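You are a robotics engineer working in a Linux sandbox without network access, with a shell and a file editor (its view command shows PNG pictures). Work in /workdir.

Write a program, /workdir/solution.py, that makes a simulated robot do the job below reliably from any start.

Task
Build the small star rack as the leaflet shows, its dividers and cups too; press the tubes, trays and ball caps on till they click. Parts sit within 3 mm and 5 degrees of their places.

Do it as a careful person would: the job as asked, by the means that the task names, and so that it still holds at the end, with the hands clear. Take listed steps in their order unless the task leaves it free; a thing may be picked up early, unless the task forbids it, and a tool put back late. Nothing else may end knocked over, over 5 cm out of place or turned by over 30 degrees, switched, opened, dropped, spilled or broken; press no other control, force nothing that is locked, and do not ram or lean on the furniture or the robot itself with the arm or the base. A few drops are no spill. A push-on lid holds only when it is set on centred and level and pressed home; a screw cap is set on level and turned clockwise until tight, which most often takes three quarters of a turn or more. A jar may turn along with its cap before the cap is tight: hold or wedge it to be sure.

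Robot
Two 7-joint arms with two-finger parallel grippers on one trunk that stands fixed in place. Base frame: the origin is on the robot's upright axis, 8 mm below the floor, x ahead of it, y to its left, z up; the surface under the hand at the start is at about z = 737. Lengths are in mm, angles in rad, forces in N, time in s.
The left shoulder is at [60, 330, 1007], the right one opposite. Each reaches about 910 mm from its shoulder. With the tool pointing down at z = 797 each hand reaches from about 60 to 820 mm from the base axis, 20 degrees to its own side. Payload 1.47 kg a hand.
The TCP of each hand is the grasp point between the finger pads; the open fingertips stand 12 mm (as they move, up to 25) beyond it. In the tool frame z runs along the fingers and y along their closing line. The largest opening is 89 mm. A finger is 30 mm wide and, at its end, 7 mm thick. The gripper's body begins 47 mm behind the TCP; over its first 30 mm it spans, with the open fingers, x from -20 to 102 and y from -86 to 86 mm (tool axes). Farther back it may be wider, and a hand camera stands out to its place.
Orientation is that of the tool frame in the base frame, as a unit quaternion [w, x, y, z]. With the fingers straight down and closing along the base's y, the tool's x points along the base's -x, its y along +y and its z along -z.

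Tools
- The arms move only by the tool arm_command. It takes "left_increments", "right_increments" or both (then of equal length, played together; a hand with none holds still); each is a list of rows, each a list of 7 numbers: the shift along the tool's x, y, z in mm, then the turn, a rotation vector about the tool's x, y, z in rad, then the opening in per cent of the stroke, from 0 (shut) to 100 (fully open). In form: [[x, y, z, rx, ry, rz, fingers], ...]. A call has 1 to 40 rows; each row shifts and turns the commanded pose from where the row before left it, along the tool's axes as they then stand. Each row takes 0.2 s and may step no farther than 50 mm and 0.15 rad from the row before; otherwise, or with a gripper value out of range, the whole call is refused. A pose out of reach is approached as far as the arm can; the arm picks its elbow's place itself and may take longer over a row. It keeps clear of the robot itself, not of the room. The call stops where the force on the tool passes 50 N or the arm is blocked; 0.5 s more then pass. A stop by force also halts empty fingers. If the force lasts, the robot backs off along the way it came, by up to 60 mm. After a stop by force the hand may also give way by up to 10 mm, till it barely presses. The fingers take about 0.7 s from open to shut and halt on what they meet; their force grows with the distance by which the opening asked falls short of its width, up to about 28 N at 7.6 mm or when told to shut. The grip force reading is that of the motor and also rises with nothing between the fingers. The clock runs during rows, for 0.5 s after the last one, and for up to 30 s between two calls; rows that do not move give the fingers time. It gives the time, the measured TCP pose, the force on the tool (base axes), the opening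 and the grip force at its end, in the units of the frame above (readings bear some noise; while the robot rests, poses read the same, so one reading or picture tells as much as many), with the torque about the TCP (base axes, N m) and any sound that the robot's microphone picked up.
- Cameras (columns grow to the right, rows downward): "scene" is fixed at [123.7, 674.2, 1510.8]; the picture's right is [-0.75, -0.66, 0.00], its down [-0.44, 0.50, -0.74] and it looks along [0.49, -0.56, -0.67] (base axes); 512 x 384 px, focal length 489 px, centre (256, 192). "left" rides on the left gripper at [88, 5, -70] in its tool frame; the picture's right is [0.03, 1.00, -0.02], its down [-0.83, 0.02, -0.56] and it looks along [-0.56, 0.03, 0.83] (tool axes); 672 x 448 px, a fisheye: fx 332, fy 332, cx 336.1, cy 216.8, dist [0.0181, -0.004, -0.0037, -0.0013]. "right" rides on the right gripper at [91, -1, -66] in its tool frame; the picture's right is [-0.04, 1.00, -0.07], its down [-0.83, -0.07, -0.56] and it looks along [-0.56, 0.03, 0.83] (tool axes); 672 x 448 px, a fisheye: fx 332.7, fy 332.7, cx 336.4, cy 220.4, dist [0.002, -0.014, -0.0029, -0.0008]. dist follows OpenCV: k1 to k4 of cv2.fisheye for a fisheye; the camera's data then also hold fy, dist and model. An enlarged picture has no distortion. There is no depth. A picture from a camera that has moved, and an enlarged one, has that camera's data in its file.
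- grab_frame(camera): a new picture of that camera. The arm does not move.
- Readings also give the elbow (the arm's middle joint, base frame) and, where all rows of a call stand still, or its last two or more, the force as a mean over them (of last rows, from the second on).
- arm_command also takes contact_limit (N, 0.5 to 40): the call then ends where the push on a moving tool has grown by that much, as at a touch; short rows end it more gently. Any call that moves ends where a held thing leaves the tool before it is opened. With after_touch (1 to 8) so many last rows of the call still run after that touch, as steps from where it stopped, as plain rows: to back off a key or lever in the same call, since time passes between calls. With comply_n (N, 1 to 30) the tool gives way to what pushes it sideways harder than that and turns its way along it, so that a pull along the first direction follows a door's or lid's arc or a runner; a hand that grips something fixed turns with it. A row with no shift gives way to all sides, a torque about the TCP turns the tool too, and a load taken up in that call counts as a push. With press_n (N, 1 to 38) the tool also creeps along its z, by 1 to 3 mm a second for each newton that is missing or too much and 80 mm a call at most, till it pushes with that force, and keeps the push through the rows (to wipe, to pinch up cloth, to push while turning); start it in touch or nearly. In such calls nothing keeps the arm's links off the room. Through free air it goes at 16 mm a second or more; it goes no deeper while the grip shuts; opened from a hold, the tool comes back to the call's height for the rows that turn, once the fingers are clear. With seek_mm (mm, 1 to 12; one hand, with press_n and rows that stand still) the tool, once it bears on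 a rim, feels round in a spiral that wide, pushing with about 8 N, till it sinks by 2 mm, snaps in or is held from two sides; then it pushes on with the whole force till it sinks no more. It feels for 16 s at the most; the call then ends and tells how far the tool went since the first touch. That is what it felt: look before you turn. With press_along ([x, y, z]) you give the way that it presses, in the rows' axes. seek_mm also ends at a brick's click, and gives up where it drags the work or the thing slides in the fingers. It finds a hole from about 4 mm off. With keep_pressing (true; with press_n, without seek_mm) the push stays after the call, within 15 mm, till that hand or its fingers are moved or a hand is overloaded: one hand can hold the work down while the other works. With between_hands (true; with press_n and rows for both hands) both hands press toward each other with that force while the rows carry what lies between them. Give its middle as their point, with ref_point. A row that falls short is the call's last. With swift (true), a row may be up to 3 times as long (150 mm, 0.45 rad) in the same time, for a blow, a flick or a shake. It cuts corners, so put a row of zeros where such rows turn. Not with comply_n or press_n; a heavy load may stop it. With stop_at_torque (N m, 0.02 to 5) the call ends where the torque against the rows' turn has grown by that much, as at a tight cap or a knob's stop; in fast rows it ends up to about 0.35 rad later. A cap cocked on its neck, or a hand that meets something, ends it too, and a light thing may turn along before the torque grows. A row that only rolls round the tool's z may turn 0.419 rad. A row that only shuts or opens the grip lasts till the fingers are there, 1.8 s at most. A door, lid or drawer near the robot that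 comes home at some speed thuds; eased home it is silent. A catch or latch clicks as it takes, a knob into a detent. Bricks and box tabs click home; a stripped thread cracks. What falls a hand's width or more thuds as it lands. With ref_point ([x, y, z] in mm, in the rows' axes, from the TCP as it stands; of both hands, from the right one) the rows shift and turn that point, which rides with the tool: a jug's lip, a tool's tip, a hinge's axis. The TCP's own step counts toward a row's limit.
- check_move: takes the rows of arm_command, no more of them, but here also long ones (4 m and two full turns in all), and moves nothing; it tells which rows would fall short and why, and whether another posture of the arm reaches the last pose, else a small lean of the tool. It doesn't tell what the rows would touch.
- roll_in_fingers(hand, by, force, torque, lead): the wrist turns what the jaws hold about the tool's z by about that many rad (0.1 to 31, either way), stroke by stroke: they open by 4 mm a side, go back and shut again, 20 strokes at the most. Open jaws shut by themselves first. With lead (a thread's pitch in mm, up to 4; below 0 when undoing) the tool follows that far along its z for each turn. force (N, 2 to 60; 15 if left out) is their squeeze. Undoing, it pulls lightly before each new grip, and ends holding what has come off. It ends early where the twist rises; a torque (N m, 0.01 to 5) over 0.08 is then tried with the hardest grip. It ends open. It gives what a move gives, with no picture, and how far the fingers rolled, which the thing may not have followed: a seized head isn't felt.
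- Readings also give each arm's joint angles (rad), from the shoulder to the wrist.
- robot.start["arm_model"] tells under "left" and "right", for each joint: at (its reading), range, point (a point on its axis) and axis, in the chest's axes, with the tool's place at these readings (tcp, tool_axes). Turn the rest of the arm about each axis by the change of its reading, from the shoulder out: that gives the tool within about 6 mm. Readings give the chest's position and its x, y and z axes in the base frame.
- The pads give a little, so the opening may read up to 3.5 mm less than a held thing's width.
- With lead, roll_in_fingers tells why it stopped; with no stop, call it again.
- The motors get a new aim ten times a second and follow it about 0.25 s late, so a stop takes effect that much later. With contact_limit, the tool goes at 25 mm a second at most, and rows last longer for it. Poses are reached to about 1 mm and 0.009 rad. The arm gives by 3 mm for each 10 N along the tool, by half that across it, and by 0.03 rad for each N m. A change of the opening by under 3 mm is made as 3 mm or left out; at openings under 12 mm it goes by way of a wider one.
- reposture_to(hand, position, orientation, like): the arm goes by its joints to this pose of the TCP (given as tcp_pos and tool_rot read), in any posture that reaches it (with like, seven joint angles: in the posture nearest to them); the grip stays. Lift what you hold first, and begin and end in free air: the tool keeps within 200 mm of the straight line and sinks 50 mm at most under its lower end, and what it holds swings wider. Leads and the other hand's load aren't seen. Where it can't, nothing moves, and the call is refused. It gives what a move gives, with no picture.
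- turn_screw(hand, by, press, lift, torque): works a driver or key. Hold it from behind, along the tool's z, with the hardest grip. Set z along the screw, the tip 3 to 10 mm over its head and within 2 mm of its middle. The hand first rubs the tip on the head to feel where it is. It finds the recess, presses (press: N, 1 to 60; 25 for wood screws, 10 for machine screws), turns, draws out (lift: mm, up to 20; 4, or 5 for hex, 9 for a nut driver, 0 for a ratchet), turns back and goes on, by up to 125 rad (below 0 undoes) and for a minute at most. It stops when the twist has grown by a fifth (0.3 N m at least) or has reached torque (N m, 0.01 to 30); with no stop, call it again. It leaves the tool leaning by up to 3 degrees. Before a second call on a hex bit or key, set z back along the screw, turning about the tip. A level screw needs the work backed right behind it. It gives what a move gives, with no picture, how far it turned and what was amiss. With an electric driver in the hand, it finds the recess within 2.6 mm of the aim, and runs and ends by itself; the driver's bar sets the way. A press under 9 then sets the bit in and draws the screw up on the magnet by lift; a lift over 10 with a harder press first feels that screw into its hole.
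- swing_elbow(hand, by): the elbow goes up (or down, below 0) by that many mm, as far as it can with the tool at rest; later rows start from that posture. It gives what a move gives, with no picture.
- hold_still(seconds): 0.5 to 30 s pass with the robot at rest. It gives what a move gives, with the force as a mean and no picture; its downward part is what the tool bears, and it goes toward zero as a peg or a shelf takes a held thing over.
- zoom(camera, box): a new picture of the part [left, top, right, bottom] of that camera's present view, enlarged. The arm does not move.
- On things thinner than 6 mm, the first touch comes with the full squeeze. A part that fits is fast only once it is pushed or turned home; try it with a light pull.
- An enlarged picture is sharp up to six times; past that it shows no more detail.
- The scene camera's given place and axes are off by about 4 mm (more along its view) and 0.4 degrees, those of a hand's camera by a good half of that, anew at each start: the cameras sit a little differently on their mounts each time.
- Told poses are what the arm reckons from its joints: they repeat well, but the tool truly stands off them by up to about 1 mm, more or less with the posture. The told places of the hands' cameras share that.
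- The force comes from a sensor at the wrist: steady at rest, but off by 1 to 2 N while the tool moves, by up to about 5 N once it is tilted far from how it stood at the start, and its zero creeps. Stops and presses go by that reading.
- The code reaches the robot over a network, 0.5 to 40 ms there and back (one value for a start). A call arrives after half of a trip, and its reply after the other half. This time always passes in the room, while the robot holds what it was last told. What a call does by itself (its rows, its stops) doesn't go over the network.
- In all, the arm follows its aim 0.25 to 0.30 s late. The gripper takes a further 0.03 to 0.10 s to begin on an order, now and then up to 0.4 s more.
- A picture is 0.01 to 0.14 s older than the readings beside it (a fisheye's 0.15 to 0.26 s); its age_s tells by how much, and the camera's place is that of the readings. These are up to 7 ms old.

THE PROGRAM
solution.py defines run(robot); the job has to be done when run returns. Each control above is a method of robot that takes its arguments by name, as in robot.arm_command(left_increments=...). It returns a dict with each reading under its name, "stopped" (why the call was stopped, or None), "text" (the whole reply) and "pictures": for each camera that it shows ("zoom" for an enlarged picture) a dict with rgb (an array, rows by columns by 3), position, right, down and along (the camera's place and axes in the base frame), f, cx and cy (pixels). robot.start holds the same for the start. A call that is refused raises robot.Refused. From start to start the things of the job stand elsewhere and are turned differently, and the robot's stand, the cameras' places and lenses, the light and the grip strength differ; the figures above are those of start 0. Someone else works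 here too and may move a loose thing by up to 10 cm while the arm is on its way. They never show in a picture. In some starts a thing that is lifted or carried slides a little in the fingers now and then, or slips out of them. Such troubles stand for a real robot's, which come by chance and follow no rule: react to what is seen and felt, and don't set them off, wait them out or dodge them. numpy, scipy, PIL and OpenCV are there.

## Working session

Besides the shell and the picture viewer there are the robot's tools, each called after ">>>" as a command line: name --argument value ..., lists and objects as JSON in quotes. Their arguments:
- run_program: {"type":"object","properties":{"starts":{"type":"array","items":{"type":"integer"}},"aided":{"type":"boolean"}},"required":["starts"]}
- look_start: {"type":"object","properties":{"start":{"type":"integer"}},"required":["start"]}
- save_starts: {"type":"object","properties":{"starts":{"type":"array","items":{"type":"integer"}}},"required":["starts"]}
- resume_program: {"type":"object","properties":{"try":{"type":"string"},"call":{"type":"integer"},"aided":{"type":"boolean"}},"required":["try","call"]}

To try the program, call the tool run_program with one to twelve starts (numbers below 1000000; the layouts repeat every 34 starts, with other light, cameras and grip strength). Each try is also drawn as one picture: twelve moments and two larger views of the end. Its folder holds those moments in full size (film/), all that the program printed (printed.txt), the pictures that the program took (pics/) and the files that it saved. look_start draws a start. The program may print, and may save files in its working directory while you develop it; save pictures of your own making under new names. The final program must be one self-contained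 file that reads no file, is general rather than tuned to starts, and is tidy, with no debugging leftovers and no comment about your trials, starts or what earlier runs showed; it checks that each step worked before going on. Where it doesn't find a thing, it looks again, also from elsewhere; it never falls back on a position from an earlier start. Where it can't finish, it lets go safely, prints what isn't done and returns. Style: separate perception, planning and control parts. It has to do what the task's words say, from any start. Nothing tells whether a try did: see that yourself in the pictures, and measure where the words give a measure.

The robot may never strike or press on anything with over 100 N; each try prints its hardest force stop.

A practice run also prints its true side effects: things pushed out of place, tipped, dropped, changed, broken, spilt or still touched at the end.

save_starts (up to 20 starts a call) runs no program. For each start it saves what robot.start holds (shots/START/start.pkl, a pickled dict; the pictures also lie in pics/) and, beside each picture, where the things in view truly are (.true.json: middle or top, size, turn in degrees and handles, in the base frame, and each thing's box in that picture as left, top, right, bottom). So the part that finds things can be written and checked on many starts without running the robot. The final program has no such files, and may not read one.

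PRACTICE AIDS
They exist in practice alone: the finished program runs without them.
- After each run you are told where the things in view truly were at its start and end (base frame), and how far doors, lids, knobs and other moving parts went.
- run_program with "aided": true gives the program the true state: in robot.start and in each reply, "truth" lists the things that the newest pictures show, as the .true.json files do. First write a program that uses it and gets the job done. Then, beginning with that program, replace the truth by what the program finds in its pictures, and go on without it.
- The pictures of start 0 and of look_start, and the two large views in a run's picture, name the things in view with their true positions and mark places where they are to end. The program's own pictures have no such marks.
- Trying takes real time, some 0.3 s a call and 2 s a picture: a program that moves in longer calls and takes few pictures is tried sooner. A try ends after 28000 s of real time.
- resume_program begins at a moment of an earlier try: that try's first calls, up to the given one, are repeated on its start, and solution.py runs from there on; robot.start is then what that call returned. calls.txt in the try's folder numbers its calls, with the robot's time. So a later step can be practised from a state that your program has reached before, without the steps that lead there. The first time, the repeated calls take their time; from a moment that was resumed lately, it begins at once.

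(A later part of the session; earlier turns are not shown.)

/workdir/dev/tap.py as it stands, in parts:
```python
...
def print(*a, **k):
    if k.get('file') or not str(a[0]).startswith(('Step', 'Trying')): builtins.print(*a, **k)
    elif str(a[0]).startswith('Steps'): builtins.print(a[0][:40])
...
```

```bash
cd /workdir && cat src/55_terrain.py src/70_arm.py src/50_kinematics.py
```

```text
# ======================================================================================
# PLANNING: room for the hand, and routes through free air
# ======================================================================================

class Trouble(Exception):
    """A step did not go as planned."""


MAP_CORNER, MAP_SIZE = np.array((60, -800)), np.array((960, 1600))


def stamp(heights, points):
    cells = np.clip(np.rint(points[:, :2] - MAP_CORNER).astype(int), 0, MAP_SIZE - 1)
    np.maximum.at(heights.ravel(), cells @ (MAP_SIZE[1], 1), points[:, 2].astype(np.float32))


@functools.lru_cache(maxsize=2)
def ground(x, y, top, yaw):
    """Heights of the table and the board, with the leaflet behind the board and the things beside it fenced off."""
    board = level_pose(x, y, top, yaw)
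    cells = grid(*[np.arange(corner, corner + size) for corner, size in zip(MAP_CORNER, MAP_SIZE)]).reshape(*MAP_SIZE, 2)
    local = (cells - (x, y)) @ board[:2, :2]
    heights = np.where((np.abs(local) <= BOARD_HALF).all(-1), 0.0, -BOARD_THICKNESS)
    heights += np.clip(2 * (local[..., 0] - BOARD_HALF[0] - 30), 0, 280) * (local[..., 1] > 50)
    heights = np.where(np.abs(local[..., 1]) > BOARD_HALF[1] + 160, np.maximum(heights, 140), heights)
    heights = (heights + top).astype(np.float32)
    stamp(heights, apply(board, STANDS.skin(1.0)))
    return heights


class Terrain:
    """The height of whatever stands on the table, as seen from above."""

    def __init__(self, board, parts):
        self.top, self.widened = board[2, 3], {}
        self.fine = ground(*board[:3, 3], yaw_of(board)).copy()
        for part in parts:
            stamp(self.fine, apply(part.at, SKINS[part.kind]))

    def heights(self, points, margin):
        """The greatest height within a margin (mm) to the side of each point."""
        cell = 1 if margin < 10 else 4
        if margin not in self.widened:
            pooled = cv2.dilate(self.fine, np.ones((cell, cell)), anchor=(0, 0))[::cell, ::cell]
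            reach = steps(round(margin / cell), 1)
            self.widened[margin] = cv2.dilate(pooled, (np.hypot(reach[:, None], reach) <= reach[-1] + 0.3).astype(np.uint8))
        rows, columns = (np.clip(points[..., k] - MAP_CORNER[k] + 0.5, 0, MAP_SIZE[k] - 1).astype(int) // cell for k in (0, 1))
        return self.widened[margin][rows, columns]

    def rise(self, points, margin):
        """By how much each set of points has to rise to be over everything within a margin to the side."""
        return (self.heights(points, margin) - points[..., 2]).max(-1)

    def rise_in_transit(self, points, margin):
        """The same with that margin below too, and high enough to pass over a tube that stands anywhere."""
        return np.maximum(self.rise(points, margin), self.top + TUBE_LENGTH - points[..., 2].min(-1)) + margin


@functools.lru_cache(maxsize=64)
def hand_points(arm, opening):
    """Points on the fingers, and on the rest of the hand, in the tool frame."""
    fingers, body = finger_shape(opening), hand_shape(opening, arm.mount).skin(13.0)
    return fingers.skin(5.5), body[fingers.distance(body) > 0.5]


ARM_RADIUS = 56
# How far the fingers, the wrist and the camera may go over to the other arm's side; near the trunk it is less.
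FAR_SIDE, NEAR_TRUNK = np.array((330, 270, 330)), 470
# Margins to the side (mm), each with the cost of having less.
FINGER_ROOM = ((2, np.inf), (4, 1.0), (8, 0.3))
BODY_ROOM = ((6, np.inf), (16, 0.7), (28, 0.2))
ARM_ROOM = ((ARM_RADIUS, np.inf), (ARM_RADIUS + 28, 0.7))


def rate(arm, terrain, tools, opening, lift=0.0):
    """A cost for going down to each tool pose from a little above: infinite where the arm can't or has no room."""
    slant = np.abs(tools[:, 2, 1])
    cost = np.minimum(22 * slant ** 2, 8 * slant)
    cost[(tools[:, 2, 2] > -0.45) | (slant > 0.75) | (length(tools[:, :3, 3] - arm.chain.shoulder) > 930)] = np.inf
    ahead, aside, _ = apply_each(tools, np.array([0 * Z, -250 * Z, arm.mount[:3, 3]])).T
    spare = (FAR_SIDE[:, None] - np.maximum(NEAR_TRUNK - ahead, 0) + np.sign(arm.chain.shoulder[1]) * aside).min(0)
    cost += np.where(spare < 0, np.inf, (np.maximum(110 - spare, 0) / 70) ** 2)
    for failed in arm.failures:
        cost += 4 * (length((tools - failed)[:, :2, 3]) < 40) * (np.sum(tools[:, :3, :3] * failed[:3, :3], (1, 2)) > 2.85)
    for points, levels, below in zip(hand_points(arm, round(opening)), (FINGER_ROOM, BODY_ROOM), (0, 1)):
        open_ = np.flatnonzero(np.isfinite(cost))
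        placed = apply_each(tools[open_], points)
        for margin, penalty in levels:
            cost[open_[terrain.rise(placed, margin) + max(below * margin, 0.7) > 0]] += penalty
    open_ = np.flatnonzero(np.isfinite(cost))
    if len(open_):
        strain, links, joints = arm.chain.strain(np.concatenate([tools[open_], shifted(tools[open_], Z * lift)]))
        cost[open_] += strain.reshape(2, -1).max(0) + 0.08 * np.abs(joints[:len(open_), 6] - arm.joints[6])
        for margin, penalty in ARM_ROOM:
            cost[open_[terrain.rise(links[:len(open_)], margin) + margin > 0]] += penalty
    return cost


def upper_hull(xs, ys):
    """The lowest concave curve that lies over the points, at their xs."""
    hull = []
    for x, y in zip(xs, ys):
        while len(hull) > 1 and (hull[-1][0] - hull[-2][0]) * (y - hull[-2][1]) >= (hull[-1][1] - hull[-2][1]) * (x - hull[-2][0]):
            hull.pop()
        hull.append((x, y))
    return np.interp(xs, *np.transpose(hull))


def resample(poses, marks, count):
    """So many poses along a path, evenly spaced by the marks that its poses bear; the first pose is left out."""
    places = np.interp(np.linspace(0, marks[-1], count + 1)[1:], marks, np.arange(len(poses)))
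    firsts = np.minimum(places.astype(int), len(poses) - 2)
    return [between(poses[first], poses[first + 1], place - first) for first, place in zip(firsts, places)]


def mileage(poses):
    """How far the hand's outer parts have gone at each pose of a path."""
    gaps = np.array([gap_between(a, b) for a, b in zip(poses, poses[1:])])
    return np.r_[0, np.cumsum(np.maximum(gaps[:, 0], 300 * gaps[:, 1]) + 1e-6)]


# Margins (mm) of a route, each with the longest row that keeps within it and with how far from the ends it holds.
PACES = ((6, 8.0, -1), (12, 20.0, 20), (24, 42.0, 55))


def arc_over(terrain, body, start, goal, spins, via, extra):
    """A path that turns the tool evenly, bends toward a via point, and arches over what is in its way."""
    corners = [start[:3, 3], (start[:3, 3] + goal[:3, 3]) / 2 + via, goal[:3, 3]]
    flat = length(np.diff(corners, axis=0)[:, :2]).sum()
    span = flat + 150 * (abs(spins[1] - spins[0]) + angle_between(start[:3, 2], goal[:3, 2]))
    shares = np.linspace(0, 1, math.ceil(span / 8) + 2)
    tools = np.array([pose((1 - s) ** 2 * corners[0] + 2 * s * (1 - s) * corners[1] + s * s * corners[2],
                           tool_axes((1 - s) * start[:3, 2] + s * goal[:3, 2], (1 - s) * spins[0] + s * spins[1])) for s in shares])
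    placed, from_ends = apply_each(tools, body), span * np.minimum(shares, 1 - shares)
    rise = np.max([terrain.rise_in_transit(placed, margin) * (from_ends > far) for margin, _, far in PACES], 0)
    rise = np.maximum(rise, 0) + extra * (from_ends > 0)
    tools[:, 2, 3] = upper_hull(shares, tools[:, 2, 3] + rise)
    path = [start, *tools, goal]
    marks = mileage(path)
    return np.array([start] + resample(path, marks, math.ceil(marks[-1] / 7)))


def plan_route(arm, terrain, goal, opening=None):
    """Poses, one to a row, that take the hand and its load to a goal; the rows are short where there is little room."""
    body = np.vstack([hand_shape(width, arm.mount).skin(16.0) for width in {arm.opening, arm.opening if opening is None else opening}]
                     + ([apply(arm.load.held, HULLS[arm.load.part.kind])] if arm.load else []))
    spins = arm.chain.winding(arm.aim, arm.joints[6]), arm.chain.winding(goal, arm.chain.solve(goal[None])[0][0, 6])
    inward = unit((arm.chain.shoulder - (arm.aim[:3, 3] + goal[:3, 3]) / 2) * (1, 1, 0))
    vias = [(0 * X, 0), (160 * inward, 0), (-200 * X, 0), (360 * inward, 0), (-400 * X, 0), (0 * X, 70), (260 * inward, 70), (-160 * inward, 0)]
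    best_cost, best = np.inf, None
    for via, extra in vias:
        path = arc_over(terrain, body, arm.aim, goal, spins, via, extra)
        strain, links, _ = arm.chain.strain(path[::3], 6)
        inner = slice(1, -1) if len(strain) > 2 else slice(None)
        tight = sum((terrain.rise(links[inner], radius) + radius > 0).any() for radius in (ARM_RADIUS, ARM_RADIUS - 16))
        cost = min(strain[inner].max(), 60) + 30 * tight + len(path) / 40
        if cost < best_cost:
            best_cost, best = cost, path
        if not tight and strain[inner].max() < max(strain[0], strain[-1]) + 1 and path[:, 2, 3].max() < path[[0, -1], 2, 3].max() + 120:
            break
    if best_cost >= 60:
        raise arm.failure(goal, "has no way to where it should go")
    placed, marks = apply_each(best, body), mileage(best)
    pace = np.max([np.where(terrain.rise_in_transit(placed, margin) < 2, row, PACES[0][1]) for margin, row, _ in PACES], 0)
    pace = np.minimum(ndimage.minimum_filter1d(pace, 7), 8 + 0.7 * np.minimum(marks + 10, marks[-1] - marks))
    times = np.r_[0, np.cumsum(np.diff(marks) / np.minimum(pace[1:], pace[:-1]))]
    return resample(best, times, math.ceil(times[-1]))


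# ======================================================================================
# CONTROL: one arm with its hand and camera
# ======================================================================================

class Arm:
    """at is the tool's measured pose, aim the commanded one; an arm is busy while it is out of its rest pose."""

    def __init__(self, robot, side):
        self.robot, self.side = robot, side
        self.chain = Chain(robot.start, side)
        self.load, self.busy, self.clicks, self.failures = None, True, 0, []
        self.read(robot.start)
        self.aim, self.asked = self.at, STROKE
        self.lens = View(robot.start["pictures"][side])
        self.told_mount = inverse(self.at) @ self.lens.told
        self.mount = calibrate_mount(self.lens, self.told_mount, self.opening)

    @property
    def rest(self):
        """The pose, well to the side, from which the camera watches the middle of the board."""
        side = np.sign(self.chain.shoulder[1])
        return pose((560, 480 * side, 1115), tool_axes((0, -0.5 * side, -1), -side * math.pi / 2))

    @property
    def wound(self):
        """Whether the upper arm has twisted far from the posture that the planner reckons with."""
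        return abs(self.joints[2]) > 1.5

    def read(self, reply):
        w, x, y, z = reply[self.side + "_tool_rot"]
        self.at = pose(reply[self.side + "_tcp_pos"], Rotation.from_quat([x, y, z, w]).as_matrix())
        self.opening = reply[self.side + "_opening"]
        self.force = np.array(reply[self.side + "_wrist_force"])
        self.joints = np.array(reply[self.side + "_joint angles"])
        self.elbow = np.array(reply[self.side + "_elbow"])
        self.stopped = reply["stopped"]
        self.listen(reply)

    def listen(self, reply):
        heard = str(reply.get("heard", ""))
        self.clicks += heard.count("snap") + heard.count("click")
        return reply

    def failure(self, goal, reason):
        """A Trouble with a goal, which later plans will shun."""
        self.failures.append(goal)
        return Trouble(f"the {self.side} arm {reason}")

    def rows(self, poses):
        moves = [inverse(a) @ b for a, b in zip([self.aim] + poses, poses)]
        return [[float(value) for value in (*move[:3, 3], *turn_of(move), 100 * self.asked / STROKE)] for move in moves]

    def command(self, poses, **options):
        """Plays poses, one to a row, and tells whether all of them were played."""
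        for first in range(0, len(poses), 40):
            batch = poses[first:first + 40]
            self.read(self.robot.arm_command(**{self.side + "_increments": self.rows(batch)}, **options))
            if self.stopped:
                way = unit(batch[-1][:3, 3] - self.aim[:3, 3])
                on_line = shifted(self.aim, way * (way @ (self.at[:3, 3] - self.aim[:3, 3])))
                self.aim = on_line if "row's line" in self.stopped else self.at
                if self.load and "left the tool" in self.stopped:
                    raise Slipped(self)
                return False
            self.aim = batch[-1]
        return True

    def line_to(self, goal, step):
        distance, angle = gap_between(self.aim, goal)
        count = max(math.ceil(max(distance, 300 * angle) / step - 1e-3), 1)
        return [between(self.aim, goal, (k + 1) / count) for k in range(count)]

    def can_follow(self, poses):
        rows = self.rows(poses[::-1 - len(poses) // 41][::-1])
        return "every row is in reach" in self.robot.check_move(**{self.side + "_increments": rows})["text"]

    def follow(self, poses):
        """Plays poses through free air, and makes sure that the hand ends at the last one."""
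        goal = poses[-1]
        for _ in range(3):
            if not self.command(poses + [goal]) and "left the tool" not in self.stopped:
                raise self.failure(goal, "was stopped on its way")
            if gap_between(self.at, self.aim)[0] > 1.5:
                self.command([self.aim] * 2)
            distance, angle = gap_between(self.at, goal)
            if distance < 2.5 and angle < 0.025:
                self.aim = between(self.aim, self.at, 0.35)
                return
            self.aim = self.at
            if distance > 40:
                break
            poses = self.line_to(goal, 8)
        raise self.failure(goal, "fell short")

    def move(self, goal, step=10.0):
        self.follow(self.line_to(goal, step))

    def settle(self, goal):
        """Comes down to just over a goal in small steps, making up for what the arm misses to the side."""
        for height in (6.0, 3.5, 2.0, 1.0, 0.4, 0.0, 0.0):
            self.command(self.line_to(shifted(goal, Z * height), 5))
            self.aim = between(self.aim, self.at, 0.7)
            if height <= 2 and length((self.at - goal)[:2, 3]) < 0.35:
                break

    def feel(self, goal, force, step=5.0):
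        """Goes straight toward a goal till the push grows by a force; tells how many mm are left."""
        self.command(self.line_to(goal, step) + [goal], contact_limit=force)
        return float(length(goal[:3, 3] - self.at[:3, 3])) if self.stopped else 0.0

    def bear_down(self, forces, idle):
        """From a touch, pushes straight down with each force in turn till there is a click, and eases off again.

        The aim makes up for the way that the arm gives, so that the fingers drag nothing aside."""
        touch, clicks = self.at, self.clicks
        for force in forces:
            give = self.chain.give(self.joints, force * Z + idle - self.force)
            give += 0.7 * np.r_[(self.at - touch)[:2, 3], 0, turn_of(self.at @ inverse(touch))]
            aim = pose(self.aim[:3, 3] - give[:3], turn(-give[3:]) @ self.aim[:3, :3])
            if not self.command(self.line_to(aim, 2.5) + [aim]) or self.clicks > clicks or gap_between(self.at, touch)[0] > 14:
                break
        self.command(self.line_to(touch, 6))

    def set_opening(self, width):
        self.asked = width
        self.command([self.aim])

    def unwind(self):
        """Takes the planner's posture again; the hand has to be in free air."""
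        x, y, z, w = Rotation.from_matrix(self.at[:3, :3]).as_quat()
        try:
            self.read(self.robot.reposture_to(hand=self.side, position=self.at[:3, 3].tolist(), orientation=[w, x, y, z],
                                              like=self.chain.solve(self.at[None])[0][0].tolist()))
        except self.robot.Refused:
            return
        self.aim = self.at

    def look(self, target=None, radius=60.0):
        """A picture of the hand's camera, enlarged around a target if one is given."""
        picture = None
        if target is not None:
            self.lens.camera = self.at @ self.mount
            middle, half = self.lens.project(target), max(radius * self.lens.scale(target), 40)
            box = np.clip([middle - half, middle + half], 0, self.lens.size)
            if (box[1] - box[0]).min() > half:
                picture = self.listen(self.robot.zoom(camera=self.side, box=[int(value) for value in box.ravel()]))["pictures"]["zoom"]
        if picture is None:
            picture = self.listen(self.robot.grab_frame(camera=self.side))["pictures"][self.side]
        view = View(picture, inverse(self.told_mount) @ self.mount)
        view.tool = view.told @ inverse(self.told_mount)
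        view.hand.add_solids(hand_shape(self.opening, self.mount), view.tool)
        return view.mask([])


class Slipped(Trouble):
    """An arm no longer holds its load."""

    def __init__(self, arm):
        super().__init__(f"the {arm.load.part} is not in the {arm.side} hand")
        self.where = apply(arm.at @ arm.load.held, PROBES[arm.load.part.kind].mean(0))
        arm.load = None


# ======================================================================================
# PLANNING: what an arm can reach
# ======================================================================================

DOWN = np.diag([-1.0, 1.0, -1.0])
JOINT_GIVE = np.array([0.6, 0.6, 1.15, 1.15, 1.15, 1.45, 1.45]) * 1e-6  # rad for each N mm
# The forearm bulges to its left, and the robot may let the wrist and the elbow sway outward by this much.
BULGE, SWAY = 35.0, (24.0, 110.0)


def tool_axes(way, spin):
    """Axes of a tool that points along a way; with the way straight down, spin 0 has its camera toward the robot."""
    return swing(-Z, unit(way)) @ turn(Z * spin) @ DOWN


def spin_of(tool):
    return yaw_of(swing(tool[:3, 2], -Z) @ tool[:3, :3] @ DOWN)


def many_turns(axis, angles):
    cross = np.cross(np.eye(3), axis)
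    return np.eye(3) + np.sin(angles)[:, None, None] * cross + (1 - np.cos(angles))[:, None, None] * (cross @ cross)


class Chain:
    """An arm's joints. It is solved for many poses at once, always in the posture with the elbow on top."""

    def __init__(self, start, side):
        model = start["arm_model"][side]
        chest = pose(start["chest position"], np.transpose(start["chest axes"]))
        self.points = apply(chest, model["point"])
        self.axes = unit(np.array(model["axis"]) @ chest[:3, :3].T)
        self.zero, self.limits = np.array(model["at"]), np.array(model["range"])
        self.tool = chest @ pose(model["tcp"], np.transpose(model["tool_axes"]))
        self.shoulder = self.points[0]
        self.span = length(self.points[3] - self.points[1]) + length(self.points[4] - self.points[3])
        self.handed = -np.sign(self.axes[0, 2])

    def forward(self, joints):
        """Tool poses, and a point on the axis and the axis of each joint."""
        motion = np.tile(np.eye(4), (len(joints), 1, 1))
        points, axes = np.empty((2, len(joints), 7, 3))
        for k, (point, axis) in enumerate(zip(self.points, self.axes)):
            points[:, k], axes[:, k] = motion[:, :3, :3] @ point + motion[:, :3, 3], motion[:, :3, :3] @ axis
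            step = np.tile(np.eye(4), (len(joints), 1, 1))
            step[:, :3, :3] = many_turns(axis, joints[:, k] - self.zero[k])
            step[:, :3, 3] = point - step[:, :3, :3] @ point
            motion = motion @ step
        return motion @ self.tool, points, axes

    def bearing(self, tools):
        """Direction from the shoulder to the flange, seen from above."""
        way = tools[..., :3, 3] - 150 * tools[..., :3, 2] - self.shoulder
        return np.arctan2(way[..., 1], way[..., 0])

    def solve(self, tools):
        """Joint angles for tool poses, and by how much (about in mm) they miss them."""
        joints = np.tile([0, 0.3, 0, 1.8, 0, 1.2, 0], (len(tools), 1))
        joints[:, 0] = -self.handed * self.bearing(tools)
        free = np.array([1, 1, 0, 1, 1, 1, 1])
        for round_ in range(24):
            reached, points, axes = self.forward(joints)
            if round_ < 2:
                across, along = (np.sum(tools[:, :3, 0] * reached[:, :3, k], 1) for k in (1, 0))
                joints[:, 6] += np.arctan2(across, along) * np.sum(axes[:, 6] * reached[:, :3, 2], 1)
                continue
            twist = Rotation.from_matrix(tools[:, :3, :3] @ reached[:, :3, :3].transpose(0, 2, 1)).as_rotvec()
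            miss = np.hstack([tools[:, :3, 3] - reached[:, :3, 3], 250 * twist])
            slopes = np.concatenate([np.cross(axes, reached[:, None, :3, 3] - points), 250 * axes], 2) * free[:, None]
            normal = slopes @ slopes.transpose(0, 2, 1) + 15.0 ** 2 * np.eye(7)
            change = np.linalg.solve(normal, slopes @ miss[..., None])[..., 0]
            joints += change / np.maximum(np.abs(change).max(1, keepdims=True) / 0.4, 1)
            joints[:, 3] = np.maximum(joints[:, 3], 0.5)
        joints[:, 6] = wrap(joints[:, 6])
        return joints, length(miss)

    def strain(self, tools, counted=7):
        """For each tool pose a cost that is infinite out of reach, points along the wrist and the forearm, and the joints."""
        joints, miss = self.solve(tools)
        _, points, axes = self.forward(joints)
        stretch = length(points[:, 4] - self.shoulder) / self.span
        room = np.minimum(joints - self.limits[:, 0], self.limits[:, 1] - joints)[:, :counted].min(1)
        cost = (np.maximum(stretch - 0.86, 0) / 0.08) ** 2 + (np.maximum(0.42 - stretch, 0) / 0.05) ** 2
        cost += (np.maximum(0.6 - room, 0) / 0.35) ** 2 + (joints[:, 4] / 1.2) ** 2 + (np.maximum(joints[:, 5] - 1.9, 0) / 0.4) ** 2
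        cost += (np.maximum(0.55 - joints[:, 5], 0) / 0.25) ** 2
        cost[(miss > 1) | (stretch > 0.98) | (room < 0.12) | (joints[:, 5] < 0.15) | (np.abs(joints[:, 4]) > 2)] = np.inf
        wrist, elbow, left = points[:, 4], points[:, 3], axes[:, 5]
        links = [tools[:, :3, 3] - 245 * tools[:, :3, 2]]
        for share in (0, 0.25, 0.5, 0.75):
            sway = np.sign(self.shoulder[1]) * np.interp(share, (0, 1), SWAY)
            links += [wrist + share * (elbow - wrist) + aside * left for aside in (min(sway, 0), max(sway, 0) + BULGE)]
        return cost, np.stack(links, 1), joints

    def give(self, joints, force):
        """The shift and the turn by which the tool gives way to a force on it."""
        tool, points, axes = (result[0] for result in self.forward(joints[None]))
        slopes = np.hstack([np.cross(axes, tool[:3, 3] - points), axes])
        along = tool[:3, 2] * (tool[:3, 2] @ force)
        return (JOINT_GIVE * (slopes[:, :3] @ force)) @ slopes + np.r_[0.15 * force + 0.2 * along, 0, 0, 0]

    def winding(self, tool, last_joint):
        """The tool's spin, counted so that it changes without a jump over the last joint's whole range."""
        guess = self.bearing(tool) + self.handed * last_joint + math.pi
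        return guess + wrap(spin_of(tool) - guess)
```

```bash
cd /workdir && ./lg 25 15 400 545 all | cut -c1-150 | head -120
```

```text
 401.8 #277 go r 16 [506.9 -9.7 1070.9] tilt 26 spin 179 err [0.1 0.5 -0.1] r[-0.2 0 -0.2] q3 1.1
 406.0 #280 go r 15 [555.9 -70.7 1066.1] tilt 13 spin 90 err [0.6 0.2 -0.7] r[0.1 0.1 0.1] q3 0.9
 411.6 #283 go r 22 [544 18.4 1077.1] tilt 13 spin -119 err [0.2 -0.5 -1.] r[-0.3 0 0.] q3 1.2
 411.6 #284 RECOVER the rack is not where it was
 411.6 #284 SET_DOWN
 417.4 #285 go r 22 [559.5 -479.9 1114.1] tilt 26 spin 90 err [-0.5 0.1 -0.9] r[0.1 0 0.] q3 1.1
 419.5 #286 reposture_to {'hand': 'right', 'position': [559.5, -479.9, 1114.1], 'orientation': [np.float64(-0.1630141828508889), np.float64(0.68805986
 422.3 #288 go l 10 [574.8 330.5 873.6] tilt 0 spin -120 err [0.6 0.5 -0.2] r[0.1 -0.2 -0.3] q3 -0.1
 422.3 #289 held divider f50 s0.84 n174 moved [-0.2 -0.2 -0.5] r[2.9 -1.5 0.3]
 423.4 #290 go l 1 [574 329.8 867.7] tilt 0 spin -120 err [-0.2 -0.2 -0.1] r[0.1 -0.2 -0.1] q3 -0.1
 427.2 #291 feel l 4.0 left 0.0 off [0.6 -0.2 -0.7] r[0.1 -0.1 -0.1] F [0.3 0 0.3]
 428.6 #292 feel l 2.5 left 6.8 off [1 0.4 6.7] r[0.1 -0.2 -0.1] F [0.1 0.5 1.5]
 429.6 #293 opening 14.1 -> 13.9 F [0.5 0.4 0.4]
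 431.8 #294 go l 7 [574 330.5 850.2] tilt 0 spin -120 err [-0.2 0.5 -0.] r[0.2 -0.3 -0.1] q3 -0.1
 431.8 #294 == STEP 5 purple divider cpu 43
 431.8 #294 SEARCH
 431.8 #294 pick? purple divider [575 330 763.] left grasp 6 w3 lean 0 slant 0.00 cost 0.0
 433.3 #295 go l 1 [575.7 330.4 851.7] tilt 0 spin -120 err [0.4 -0.1 0.5] r[-0.1 0.2 -0.] q3 -0.1
 433.3 #297 refit purple divider f51 False s0.07 [575.3 330.5 744.3] tilt 0 moved [0 0 0.] r[0 0 0.]
 433.3 #297 STUDY
 436.3 #299 go l 9 [586.1 291.5 894.1] tilt 26 spin -89 err [1 -0.1 0.1] r[0.1 -0.2 0.1] q3 -0.2
 441.7 #302 go l 22 [641.4 290.8 886.5] tilt 12 spin 119 err [-0.4 0.5 -0.] r[-0.1 -0.3 -0.1] q3 0.2
 445.5 #305 go l 14 [636.4 375.3 886.6] tilt 13 spin -150 err [0.1 -0.4 0.1] r[-0.2 0.1 -0.] q3 0.0
 450.1 #308 go l 18 [536 333.4 886.4] tilt 12 spin -30 err [0.1 -0.6 -0.1] r[0.2 0.2 -0.1] q3 -0.2
 450.1 #309 tumbled f52 purple [596.3 330.3 753.3] purple divider [589 324 754.] t87 s0.79
 450.1 #309 RECOVER the purple divider does not lie as it seemed to
 450.1 #309 == STEP 5 purple divider cpu 47
 450.1 #309 SEARCH
 450.1 #309 pick? purple divider [391 46 763.] left grasp 6 w3 lean 0 slant -0.00 cost 0.2
 457.3 #311 go l 16 [390.9 45.8 851.3] tilt 0 spin -76 err [0.2 0.1 0.] r[-0.2 0.1 0.2] q3 0.2
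 457.3 #313 refit purple divider f53 False s0.12 [390.6 45.6 744.2] tilt 0 moved [0 0 0.] r[0 0 0.]
 457.3 #313 RECOVER the purple divider does not lie as it seemed to
 457.3 #313 == STEP 5 purple divider cpu 48
 457.3 #313 SEARCH
 462.6 #315 go l 20 [350.7 48.9 987.4] tilt 25 spin 179 err [0.4 -0.7 0.5] r[0.1 0.1 -0.1] q3 0.2
 462.6 #316 find f54 purple divider [509 83 746.] t89 missing {}
 462.6 #316 SEARCH
 467.4 #318 go l 14 [578.7 284.9 865.1] tilt 25 spin -90 err [0.5 0.6 0.5] r[-0.2 0.1 0.] q3 -0.1
 467.4 #319 FORGOT purple cup [378.9 302.6 770.] f55
 467.4 #320 refit purple divider f56 True s0.93 [576.2 337.2 753.3] tilt 87 moved [0.7 -0.5 0.2] r[-0.1 0 -0.]
 467.4 #320 find f57 purple cup [597 328 763.] t89 missing {}
 467.4 #320 pick? purple divider [589 324 754.] None
 467.4 #320 pick? purple divider [589 324 754.] left grasp 25 w30 lean 8 slant 0.04 cost 3.4
 472.4 #322 go l 10 [554.3 296.8 853.2] tilt 8 spin -135 err [0 0.5 0.4] r[0 -0.2 0.1] q3 0.0
 472.4 #323 FORGOT blue tube [472 217.2 800.4] f58
 472.4 #324 refit purple divider f59 True s0.96 [575.2 337.2 752.9] tilt 87 moved [-1 0 -0.4] r[0 -0.1 0.]
 472.4 #324 find f60 missing {('blue', 'tube'): 1}
 472.4 #324 pick? purple divider [588 324 754.] left grasp 24 w30 lean 8 slant 0.05 cost 3.1
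 473.9 #325 go l 1 [553.6 296.2 853.3] tilt 8 spin -135 err [-0.3 -0.4 0.4] r[0.1 0 0.1] q3 0.0
 478.1 #326 feel l 5.0 left 0.0 off [-0.6 -0.6 -0.7] r[0.1 0 0.1] F [0.1 0.3 0.3]
 479.1 #327 opening 0 -> 29.9 F [1 -2.1 0.9]
 481.7 #328 go l 9 [553.5 296.3 852.8] tilt 8 spin -135 err [-0.4 -0.3 -0.3] r[0.1 0 0.1] q3 0.0
 481.7 #329 held divider f61 s0.90 n223 moved [1.2 -0.1 0.8] r[0.4 -6.6 0.]
 481.7 #329 HAND_OVER
 486.7 #330 go l 14 [560 479 1115.3] tilt 26 spin -89 err [0 -1 0.3] r[0.2 0.4 -0.] q3 -0.2
 491.0 #332 go r 17 [405.5 71.8 992.5] tilt 40 spin 160 err [0.7 0.2 0.1] r[-0.1 -0.1 -0.] q3 0.6
 495.5 #334 go l 18 [380.2 230.3 949.1] tilt 59 spin 150 err [0.2 -0.3 -0.2] r[0.2 0.1 0.3] q3 -0.1
 497.6 #335 go l 7 [380 169.8 913.6] tilt 60 spin 150 err [0 -0.2 -0.7] r[-0.2 -0.1 0.1] q3 -0.0
 497.6 #336 held divider f62 s0.87 n223 moved [0.1 0 -0.4] r[-0.5 -0.1 -0.1]
 499.5 #337 go r 4 [406.1 95.2 966.5] tilt 40 spin 160 err [0.1 0.1 0.4] r[0.2 0.2 0.2] q3 0.6
 501.9 #338 feel r 4.0 left 0.0 off [-0.2 0.4 -0.3] r[0.2 0.4 0.1] F [0.2 0.1 0.1]
 502.9 #339 opening 0 -> 3.2 F [-0.5 -0.1 0.4]
 503.8 #340 opening 39.0 -> 38.9 F [-0.2 -0.2 0.1]
 506.0 #341 go l 7 [380.6 231 948.9] tilt 60 spin 149 err [0.7 0.4 -0.1] r[-0.2 0.1 -0.1] q3 -0.1
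 510.5 #342 go l 18 [559.7 479.5 1115.9] tilt 26 spin -89 err [-0.3 -0.5 0.9] r[0.1 0 0.1] q3 -0.2
 511.7 #343 opening 88.8 -> 88.7 F [0.1 -0.2 0.1]
 511.7 #343 SEAT
 519.0 #345 go r 32 [557.1 -2 958.9] tilt 30 spin 6 err [0 -0.4 0.1] r[-0.1 -0.1 -0.2] q3 0.6
 519.0 #346 rack f63 False s0.23 moved [0 0 0.] r[0 0 0.] tilt 0.15
 528.8 #348 go r 40 [559.1 -480.8 1114.2] tilt 26 spin 90 err [-0.9 -0.8 -0.8] r[0 -0.1 -0.] q3 0.0
 532.9 #350 go l 16 [527.4 10.9 1068.2] tilt 26 spin 179 err [-0.3 -0.4 -0.2] r[0.2 -0.1 -0.1] q3 0.4
 536.4 #353 go l 10 [556.6 -34.6 1069.4] tilt 13 spin 119 err [-0.5 -0.3 0.1] r[0.1 -0.1 -0.] q3 0.5
 542.0 #356 go l 22 [553.3 44.9 1066.6] tilt 0 spin -90 err [0.5 -0.2 0.2] r[0 -0.2 -0.3] q3 0.2
 542.0 #357 RECOVER the rack is not where it was
 542.0 #357 == STEP 5 purple divider cpu 55
 542.0 #357 SEAT
```

```bash
cd /workdir && ./lg 25 15 335 400 all | cut -c1-190; ls runs/025_start15 | grep -v "^v" 
```

```text
 336.2 #231 go l 15 [588.1 441.6 851.5] tilt 2 spin -179 err [0.8 0.8 -0.4] r[0.1 0.1 -0.2] q3 0.0
 336.2 #232 refit yellow tray f42 True s0.87 [588.1 350 739.9] tilt 2 moved [-0.5 -0.7 -0.6] r[0.1 0.2 0.1]
 336.2 #232 pick? yellow tray [588 352 776.] left grasp 3 w3 lean 2 slant 0.04 cost 0.1
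 337.5 #233 go l 1 [587.9 440.1 851.6] tilt 2 spin -179 err [1 0 -0.2] r[0 -0.1 -0.3] q3 0.0
 341.1 #234 feel l 5.0 left 0.0 off [0.8 0.2 -0.2] r[0 -0.1 0.4] F [0.3 0.3 0.]
 342.3 #235 opening 0 -> 2.9 F [0 0.5 0.1]
 345.1 #236 go l 10 [587 440.3 873.5] tilt 2 spin -178 err [0.1 0.2 -0.5] r[0.1 -0.1 0.3] q3 0.0
 345.1 #237 held tray f43 s0.89 n500 moved [-0.8 0 0.1] r[0.1 -0.3 0.]
 345.1 #237 SEAT
 349.7 #240 go l 13 [558.6 86 925.3] tilt 0 spin -173 err [0.5 -0.4 -1.5] r[-0.1 0 -0.] q3 0.3
 349.7 #241 rack f44 True s0.84 moved [-1.5 0.2 -0.5] r[-0.1 -0.5 0.1] tilt 0.34
 349.7 #241 held tray f45 s0.87 n500 moved [0 0 -0.] r[0.1 0 0.]
 355.5 #248 settle 7 [-0.2 -0.4 0.] r[0 0.1 -0.2]
 358.5 #249 feel l 7.0 left 0.0 off [0.4 -0.5 2.3] r[-0.3 -0.1 0.3] F [-0.8 0.6 3.1]
 359.9 #250 opening 14.0 -> 13.9 F [-0.4 0.1 0.1]
 361.7 #251 go l 5 [555 86.6 935.1] tilt 0 spin -173 err [0.1 -0.2 0.2] r[-0.2 -0.1 0.3] q3 0.3
 361.7 #251 FINISH
 361.7 #251 PRESS
 364.5 #253 go l 9 [564.4 -0.7 905.] tilt 0 spin -179 err [0.3 0 0.3] r[0.1 -0.1 0.3] q3 0.3
 364.5 #254 rack f46 True s0.91 moved [0.7 0.1 1.9] r[0 0.2 0.3] tilt 0.15
 365.6 #255 go l 1 [564.8 -0.4 900.4] tilt 0 spin -179 err [-0.1 0.3 -0.2] r[0.1 -0.1 0.3] q3 0.3
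 367.4 #256 feel l 3.0 left 6.1 off [-0.1 0.3 6.1] r[0.1 -0.1 0.1] F [0.3 0.3 0.5]
 367.4 #256 F [0.3 0.3 0.5] [564.8 -0.4 891.7]
 369.2 #257 F [-0.4 0.1 12.7] [565 -0.4 891.5]
 370.8 #258 F [0.9 0 22.] [564.8 -0.5 891.4]
 372.2 #259 HEARD snap
 375.2 #261 go l 3 [565.3 0 907.] tilt 0 spin -179 err [0.4 0.7 0.4] r[0.1 -0.1 0.1] q3 0.3
 375.2 #261 == STEP 5 purple divider cpu 40
 375.2 #261 SEARCH
 375.2 #261 pick? purple divider [420 -90 763.] left grasp 7 w3 lean 0 slant -0.00 cost 0.9
 380.2 #263 go l 19 [419.5 -89.2 851.4] tilt 0 spin -91 err [-0.5 0.3 0.1] r[0.1 0.1 -0.2] q3 0.1
 380.2 #265 refit purple divider f47 True s0.90 [419.4 -90.3 743.9] tilt 0 moved [-0.6 -0.7 -0.3] r[0.2 0 -0.]
 380.2 #265 pick? purple divider [419 -90 763.] left grasp 7 w3 lean 0 slant -0.00 cost 1.2
 381.5 #266 go l 1 [418.7 -89.9 851.7] tilt 0 spin -91 err [-0.7 0.5 0.4] r[-0.1 0.1 -0.2] q3 0.1
 384.9 #267 feel l 5.0 left 0.0 off [-0.5 0.2 -0.2] r[-0.1 0.1 -0.2] F [0.2 0 0.1]
 385.8 #268 opening 0 -> 2.9 F [2.3 -0.4 0.1]
 389.6 #270 go l 10 [418.8 -89.6 870.6] tilt 0 spin -91 err [-0.6 0.8 -0.3] r[-0.2 1 -0.5] q3 0.1
 389.6 #271 held divider f48 s0.96 n185 moved [0.1 0.1 -0.6] r[2.6 -0.5 0.2]
 389.6 #271 SEAT
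 393.6 #273 HEARD thud, thud, thud, thud
 393.6 #273 go l 15 [563.7 -0.6 961.] tilt 0 spin -173 err [-1.1 0.1 0.1] r[-0.2 -0.3 0.2] q3 0.2
 393.6 #274 rack f49 False s0.13 moved [0 0 0.] r[0 0 0.] tilt 0.15
 397.7 #275 go l 15 [559.5 481 1115.1] tilt 26 spin -90 err [-0.5 1 0.1] r[-0.2 -0.2 -0.1] q3 -0.3
calls.txt
film
film.png
fits.pkl
log.txt
pics
printed.txt
solution.py
```

```bash
cd /workdir && sed -n 268,276p runs/025_start15/calls.txt | cut -c1-900; cat dev/tap.py | head -150; cat dev/fv.py
```

```text
268 385.8 s arm_command
269 388.6 s arm_command
270 389.6 s arm_command
271 389.6 s grab_frame
272 389.9 s check_move
273 393.6 s arm_command
274 393.7 s grab_frame
275 397.7 s arm_command
276 397.9 s check_move


# ---------------------------------------------------------------- dev tap (not in the final build)
import pickle, time, traceback, os
np.set_printoptions(precision=1, suppress=True, linewidth=200)
_T = dict(t=0, n=0, log=open('log.txt', 'w'), fits=[], k=0, truth=None)
def _log(*a): print('%6.1f #%d' % (_T['t'], _T['n']), *a, file=_T['log'], flush=True)
def _p(t): return '%s r%s' % (t[:3, 3], turn_of(t) / DEG)
def _d(a, b): return '%s r%s' % (a[:3, 3] - b[:3, 3], turn_of(a @ inverse(b)) / DEG)
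class _Tap:
    def __init__(s, r): s.r = r; s.start = r.start; s.Refused = r.Refused
    def __getattr__(s, k):
        def f(**kw):
            r = getattr(s.r, k)(**kw); _T['n'] += 1; _T['t'] = r.get('t', _T['t']); _T['reply'] = r
            if r.get('heard'): _log('   HEARD', r['heard'])
            if r.get('stopped') and 'as much as was asked' not in r['stopped']: _log('   STOP', r['stopped'])
            if k == 'check_move':
                if 'every row is in reach' not in r['text']: _log('   CHECK', r['text'][:300].replace('\n', ' '))
            elif k not in ('arm_command', 'zoom', 'grab_frame'): _log('   ', k, {a: b for a, b in kw.items() if np.size(b) < 8})
            return r
        return f
def _wrap(owner, name, before=None, after=None):
    old = owner[name] if isinstance(owner, dict) else getattr(owner, name)
    def new(*a, **kw):
        if before: before(*a, **kw)
        r = old(*a, **kw)
        if after: after(r, *a, **kw)
        return r
    owner.__setitem__(name, new) if isinstance(owner, dict) else setattr(owner, name, new)
def _rec(tag, views, **kw):
    _T['k'] += 1
    _T['fits'].append(dict(k=_T['k'], tag=tag, views=[dict(v.meta, solids=(v.blockers.frames, v.blockers.halves, v.blockers.rounds)) for v in views if hasattr(v, 'meta')], **kw))
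    return 'f%d' % _T['k']
def _look_after(v, arm, *a, **k):
    v.meta = dict(n=_T['n'], side=arm.side, camera=v.camera, told=v.told, tool=v.tool, focal=v.focal, centre=v.centre, lens=v.lens, opening=arm.opening, mount=arm.mount)
    cv2.imwrite('v%04d.jpg' % _T['n'], v.rgb[..., ::-1], [cv2.IMWRITE_JPEG_QUALITY, 96, cv2.IMWRITE_JPEG_SAMPLING_FACTOR, cv2.IMWRITE_JPEG_SAMPLING_FACTOR_444])
_G = globals()
_wrap(Arm, 'look', after=_look_after)
_wrap(Arm, 'feel', after=lambda r, s, goal, force, *a: _log('   feel', s.side[0], force, 'left %.1f' % r, 'off', _d(s.at, goal), 'F', s.force))
_wrap(Chain, 'give', lambda s, q, f: _log('      F', np.array(_T['reply'][('left' if s.shoulder[1] > 0 else 'right') + '_wrist_force']), np.array(_T['reply'][('left' if s.shoulder[1] > 0 else 'right') + '_tcp_pos'])))
_wrap(Arm, 'settle', lambda s, g: _T.__setitem__('n0', _T['n']), lambda r, s, g: _log('   settle', _T['n'] - _T['n0'], _d(s.at, g)))
def _reg0(v, *a): _T['cam'] = v.camera
def _reg1(ok, v, *a): v.meta['camera'] = v.camera; _log('   register', ok, 's%.2f' % _T['sup'], (v.camera - _T['cam'])[:3, 3])
_wrap(_G, 'register', _reg0, _reg1)
_wrap(Arm, 'set_opening', after=lambda r, s, w: _log('   opening', w, '->', s.opening, 'F', s.force))
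_wrap(Arm, 'follow', after=lambda r, s, poses: _log('   go', s.side[0], len(poses), s.at[:3, 3], 'tilt %d spin %d' % (angle_between(s.at[:3, 2], -Z) / DEG, spin_of(s.at) / DEG), 'err', _d(s.at, poses[-1]), 'q3 %.1f' % s.joints[2]))
_wrap(_G, 'fit_held', after=lambda f, load, views: _log('   held', load.part.kind, _rec('held', views, kind=load.part.kind, at=f.at, prior=views[0].tool @ load.held, pad=load.grasp.pad, width=load.grasp.width), 's%.2f n%d' % (f.support, f.count), 'moved', _d(pose(-load.grasp.pad) @ inverse(views[0].tool) @ f.at @ inverse(load.held) @ pose(load.grasp.pad), pose())))
def _refit0(s, part, views): _T['was'] = part.at
_wrap(Scene, 'refit', _refit0, lambda ok, s, part, views: _log('   refit', part, _rec('refit', [views], kind=part.kind, at=part.at, prior=_T['was']), ok, 's%.2f' % (edge_support(part.shape, part.at, [views]).support if ok else _T['sup']), part.at[:3, 3], 'tilt %.0f' % (tilt_of(part.at) / DEG), 'moved', _d(part.at, _T['was'])))
def _rack0(s, *a, **k): _T['was'] = s.rack
def _rack1(ok, s, views, also=(), without=None):
    top = max((p for p in s.built if p.kind == 'tray' and p is not without), key=lambda p: p.seat[2, 3])
    _log('   rack', _rec('rack', views, kind='tray', at=top.at, prior=_T['was'] @ top.seat), ok, 's%.2f' % _T['sup'], 'moved', _d(top.at, _T['was'] @ top.seat), 'tilt %.2f' % (tilt_of(s.rack) / DEG))
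_wrap(_G, 'refine_pose', after=lambda f, *a, **k: _T.__setitem__('sup', f.support))
_wrap(Scene, 'fit_rack', _rack0, _rack1)
_wrap(Scene, 'fit_seated', after=lambda f, s, part, views: _log('   seated', part, _rec('seated', views, kind=part.kind, at=f.at, prior=part.at), 's%.2f n%d' % (f.support, f.count), 'off', _d(inverse(part.at) @ f.at, pose())))
def _find0(s, *a, **k): _T['parts'] = list(s.parts)
_wrap(Scene, 'find', _find0, lambda r, s, views, *a, **k: _log('find', _rec('find', views, board=s.board, parts=[(p.colour, p.kind, p.at, p.seat) for p in _T['parts']], args=a[1:], new=[(p.colour, p.kind, p.at) for p in s.parts if p not in _T['parts']]), '; '.join('%s %s t%d' % (p, p.middle.round(), tilt_of(p.at) / DEG) for p in s.parts if p not in _T['parts']), 'missing', s.missing()))
_wrap(Scene, 'find_tumbled', _find0, lambda p, s, views, held, colour, spot: _log('tumbled', _rec('tumbled', views, board=s.board, parts=[(q.colour, q.kind, q.at, q.seat) for q in _T['parts']], args=(colour, spot), new=[(p.colour, p.kind, p.at)] if p else []), colour, spot, p and '%s %s t%d s%.2f' % (p, p.middle.round(), tilt_of(p.at) / DEG, edge_support(p.shape, p.at, views).support)))
_wrap(Scene, 'forget_moved', _find0, lambda r, s, view, target: [_log('   FORGOT', p, p.middle, _rec('forgot', [view.mask(s.parts)], kind=p.kind, at=p.at, prior=p.at)) for p in _T['parts'] if p not in s.parts])
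_wrap(_G, 'plan_pick', after=lambda p, arms, t, part, goal, gs: _log(' pick?', part, part.middle.round(), p and '%s grasp %d w%.0f lean %.0f slant %.2f cost %.1f' % (p.arm.side, gs.index(p.grasp), p.grasp.width, angle_between(p.tool[:3, 2], -Z) / DEG, p.tool[2, 1], p.cost)))
_wrap(_G, 'choose_site', after=lambda r, arms, s, base: _log('site', _p(r), 'from', _p(base.at), 'board', _p(s.board)))
for _n in ('set_down', 'seat', 'press', 'finish', 'search', 'hand_over', 'study'): _wrap(Hands, _n, lambda *a, _n=_n, **k: _log(' ' + _n.upper()))
for _n in ('relay', 'recover'): _wrap(Job, _n, lambda s, a, *b, _n=_n: _log(_n.upper(), a))
def _state(job):
    import copy
    d = dict(board=job.scene.board, parts=[(p.colour, p.kind, p.at, p.seat, p.home) for p in job.scene.parts], arms=[(a.mount, a.told_mount, a.aim, a.asked, a.busy, a.lens.__dict__ | dict(rgb=None, tones=None, _field=None, _open=None, hand=None, blockers=None)) for a in job.hands.arms], model={k: job.hands.arms[0].robot.start[k] for k in ('arm_model', 'chest position', 'chest axes')})
    _T.setdefault('states', {})[_T['n']] = d
def _add0(job, step): _state(job); _log('== STEP', LEAFLET.index(step) + 1, step.colour, step.kind, 'cpu %.0f' % time.process_time())
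_wrap(Job, 'add_part', _add0); _wrap(Job, 'lay_base', _add0)
_run = run
import builtins
def print(*a, **k):
    if k.get('file') or not str(a[0]).startswith(('Step', 'Trying')): builtins.print(*a, **k)
    elif str(a[0]).startswith('Steps'): builtins.print(a[0][:40])
def run(robot):
    t0 = time.time()
    try: _run(_Tap(robot))
    except Exception: print(traceback.format_exc().splitlines()[-1][:150]); _log(traceback.format_exc())
    pickle.dump(dict(fits=_T['fits'], states=_T.get('states')), open('fits.pkl', 'wb')); print('wall %.0f sim %.0f cpu %.0f calls %d' % (time.time() - t0, _T['t'], time.process_time(), _T['n']))
exec(open('/workdir/dev/dv.py').read())
# usage: fv.py RUN:START k... ; overlays of logged fits
ims=[]; r=None
for a in sys.argv[1:]:
    if ':' in a: r=a; continue
    raw=a.endswith('r'); last=a.rstrip('r').endswith('z'); k=int(a.rstrip('rz'))
    for f in fits(r,ks=[k]):
        for v in f['views'][-1:] if last else f['views']:
            items=[(SHAPES[f['kind']],f['at'])] if 'kind' in f else [(SHAPES[p[1]],p[2]) for p in f['parts']+f['new']]
            im=overlay(v,[] if raw else items,1,most=900)
            if im.shape[0]>448: im=cv2.resize(im,None,fx=448/im.shape[0],fy=448/im.shape[0],interpolation=cv2.INTER_AREA)
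            cv2.putText(im,'%s f%d %s'%(r,k,f['tag']),(5,15),0,.5,(255,255,255)); ims.append(im)
save('a.png',ims,min(len(ims),2 if max(i.shape[1] for i in ims)>500 else 3))
```

View /workdir/runs/025_start15/film.png

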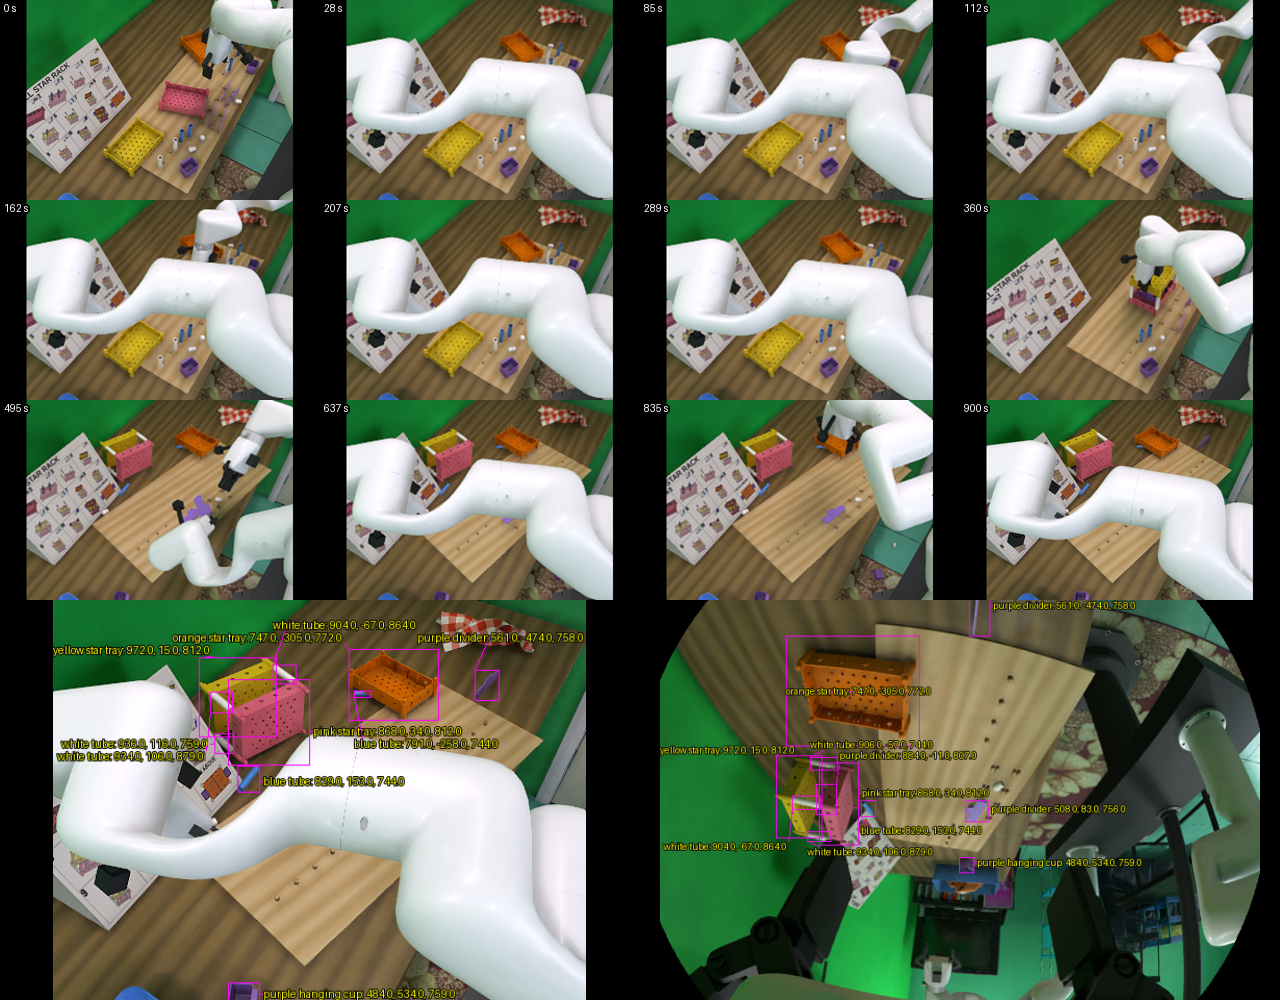

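```bash
cd /workdir && python -c "
import cv2,numpy as np,glob
fs=['runs/025_start15/v%04d.jpg'%k for k in (271,274,278,281)]
ims=[cv2.imread(f) for f in fs]
print([i.shape for i in ims])
cv2.imwrite('tmp/a.png',np.vstack([np.hstack(ims[:2]),np.hstack(ims[2:])]))
"; cat runs/025_start15/printed.txt | cut -c1-600 | head -20
```

```text
[(448, 672, 3), (448, 672, 3), (448, 672, 3), (448, 672, 3)]
Stopped: the rack is not where it was.
Steps not done: 5 (purple divider), 6 (b
wall 1442 sim 900 cpu 76 calls 509
```

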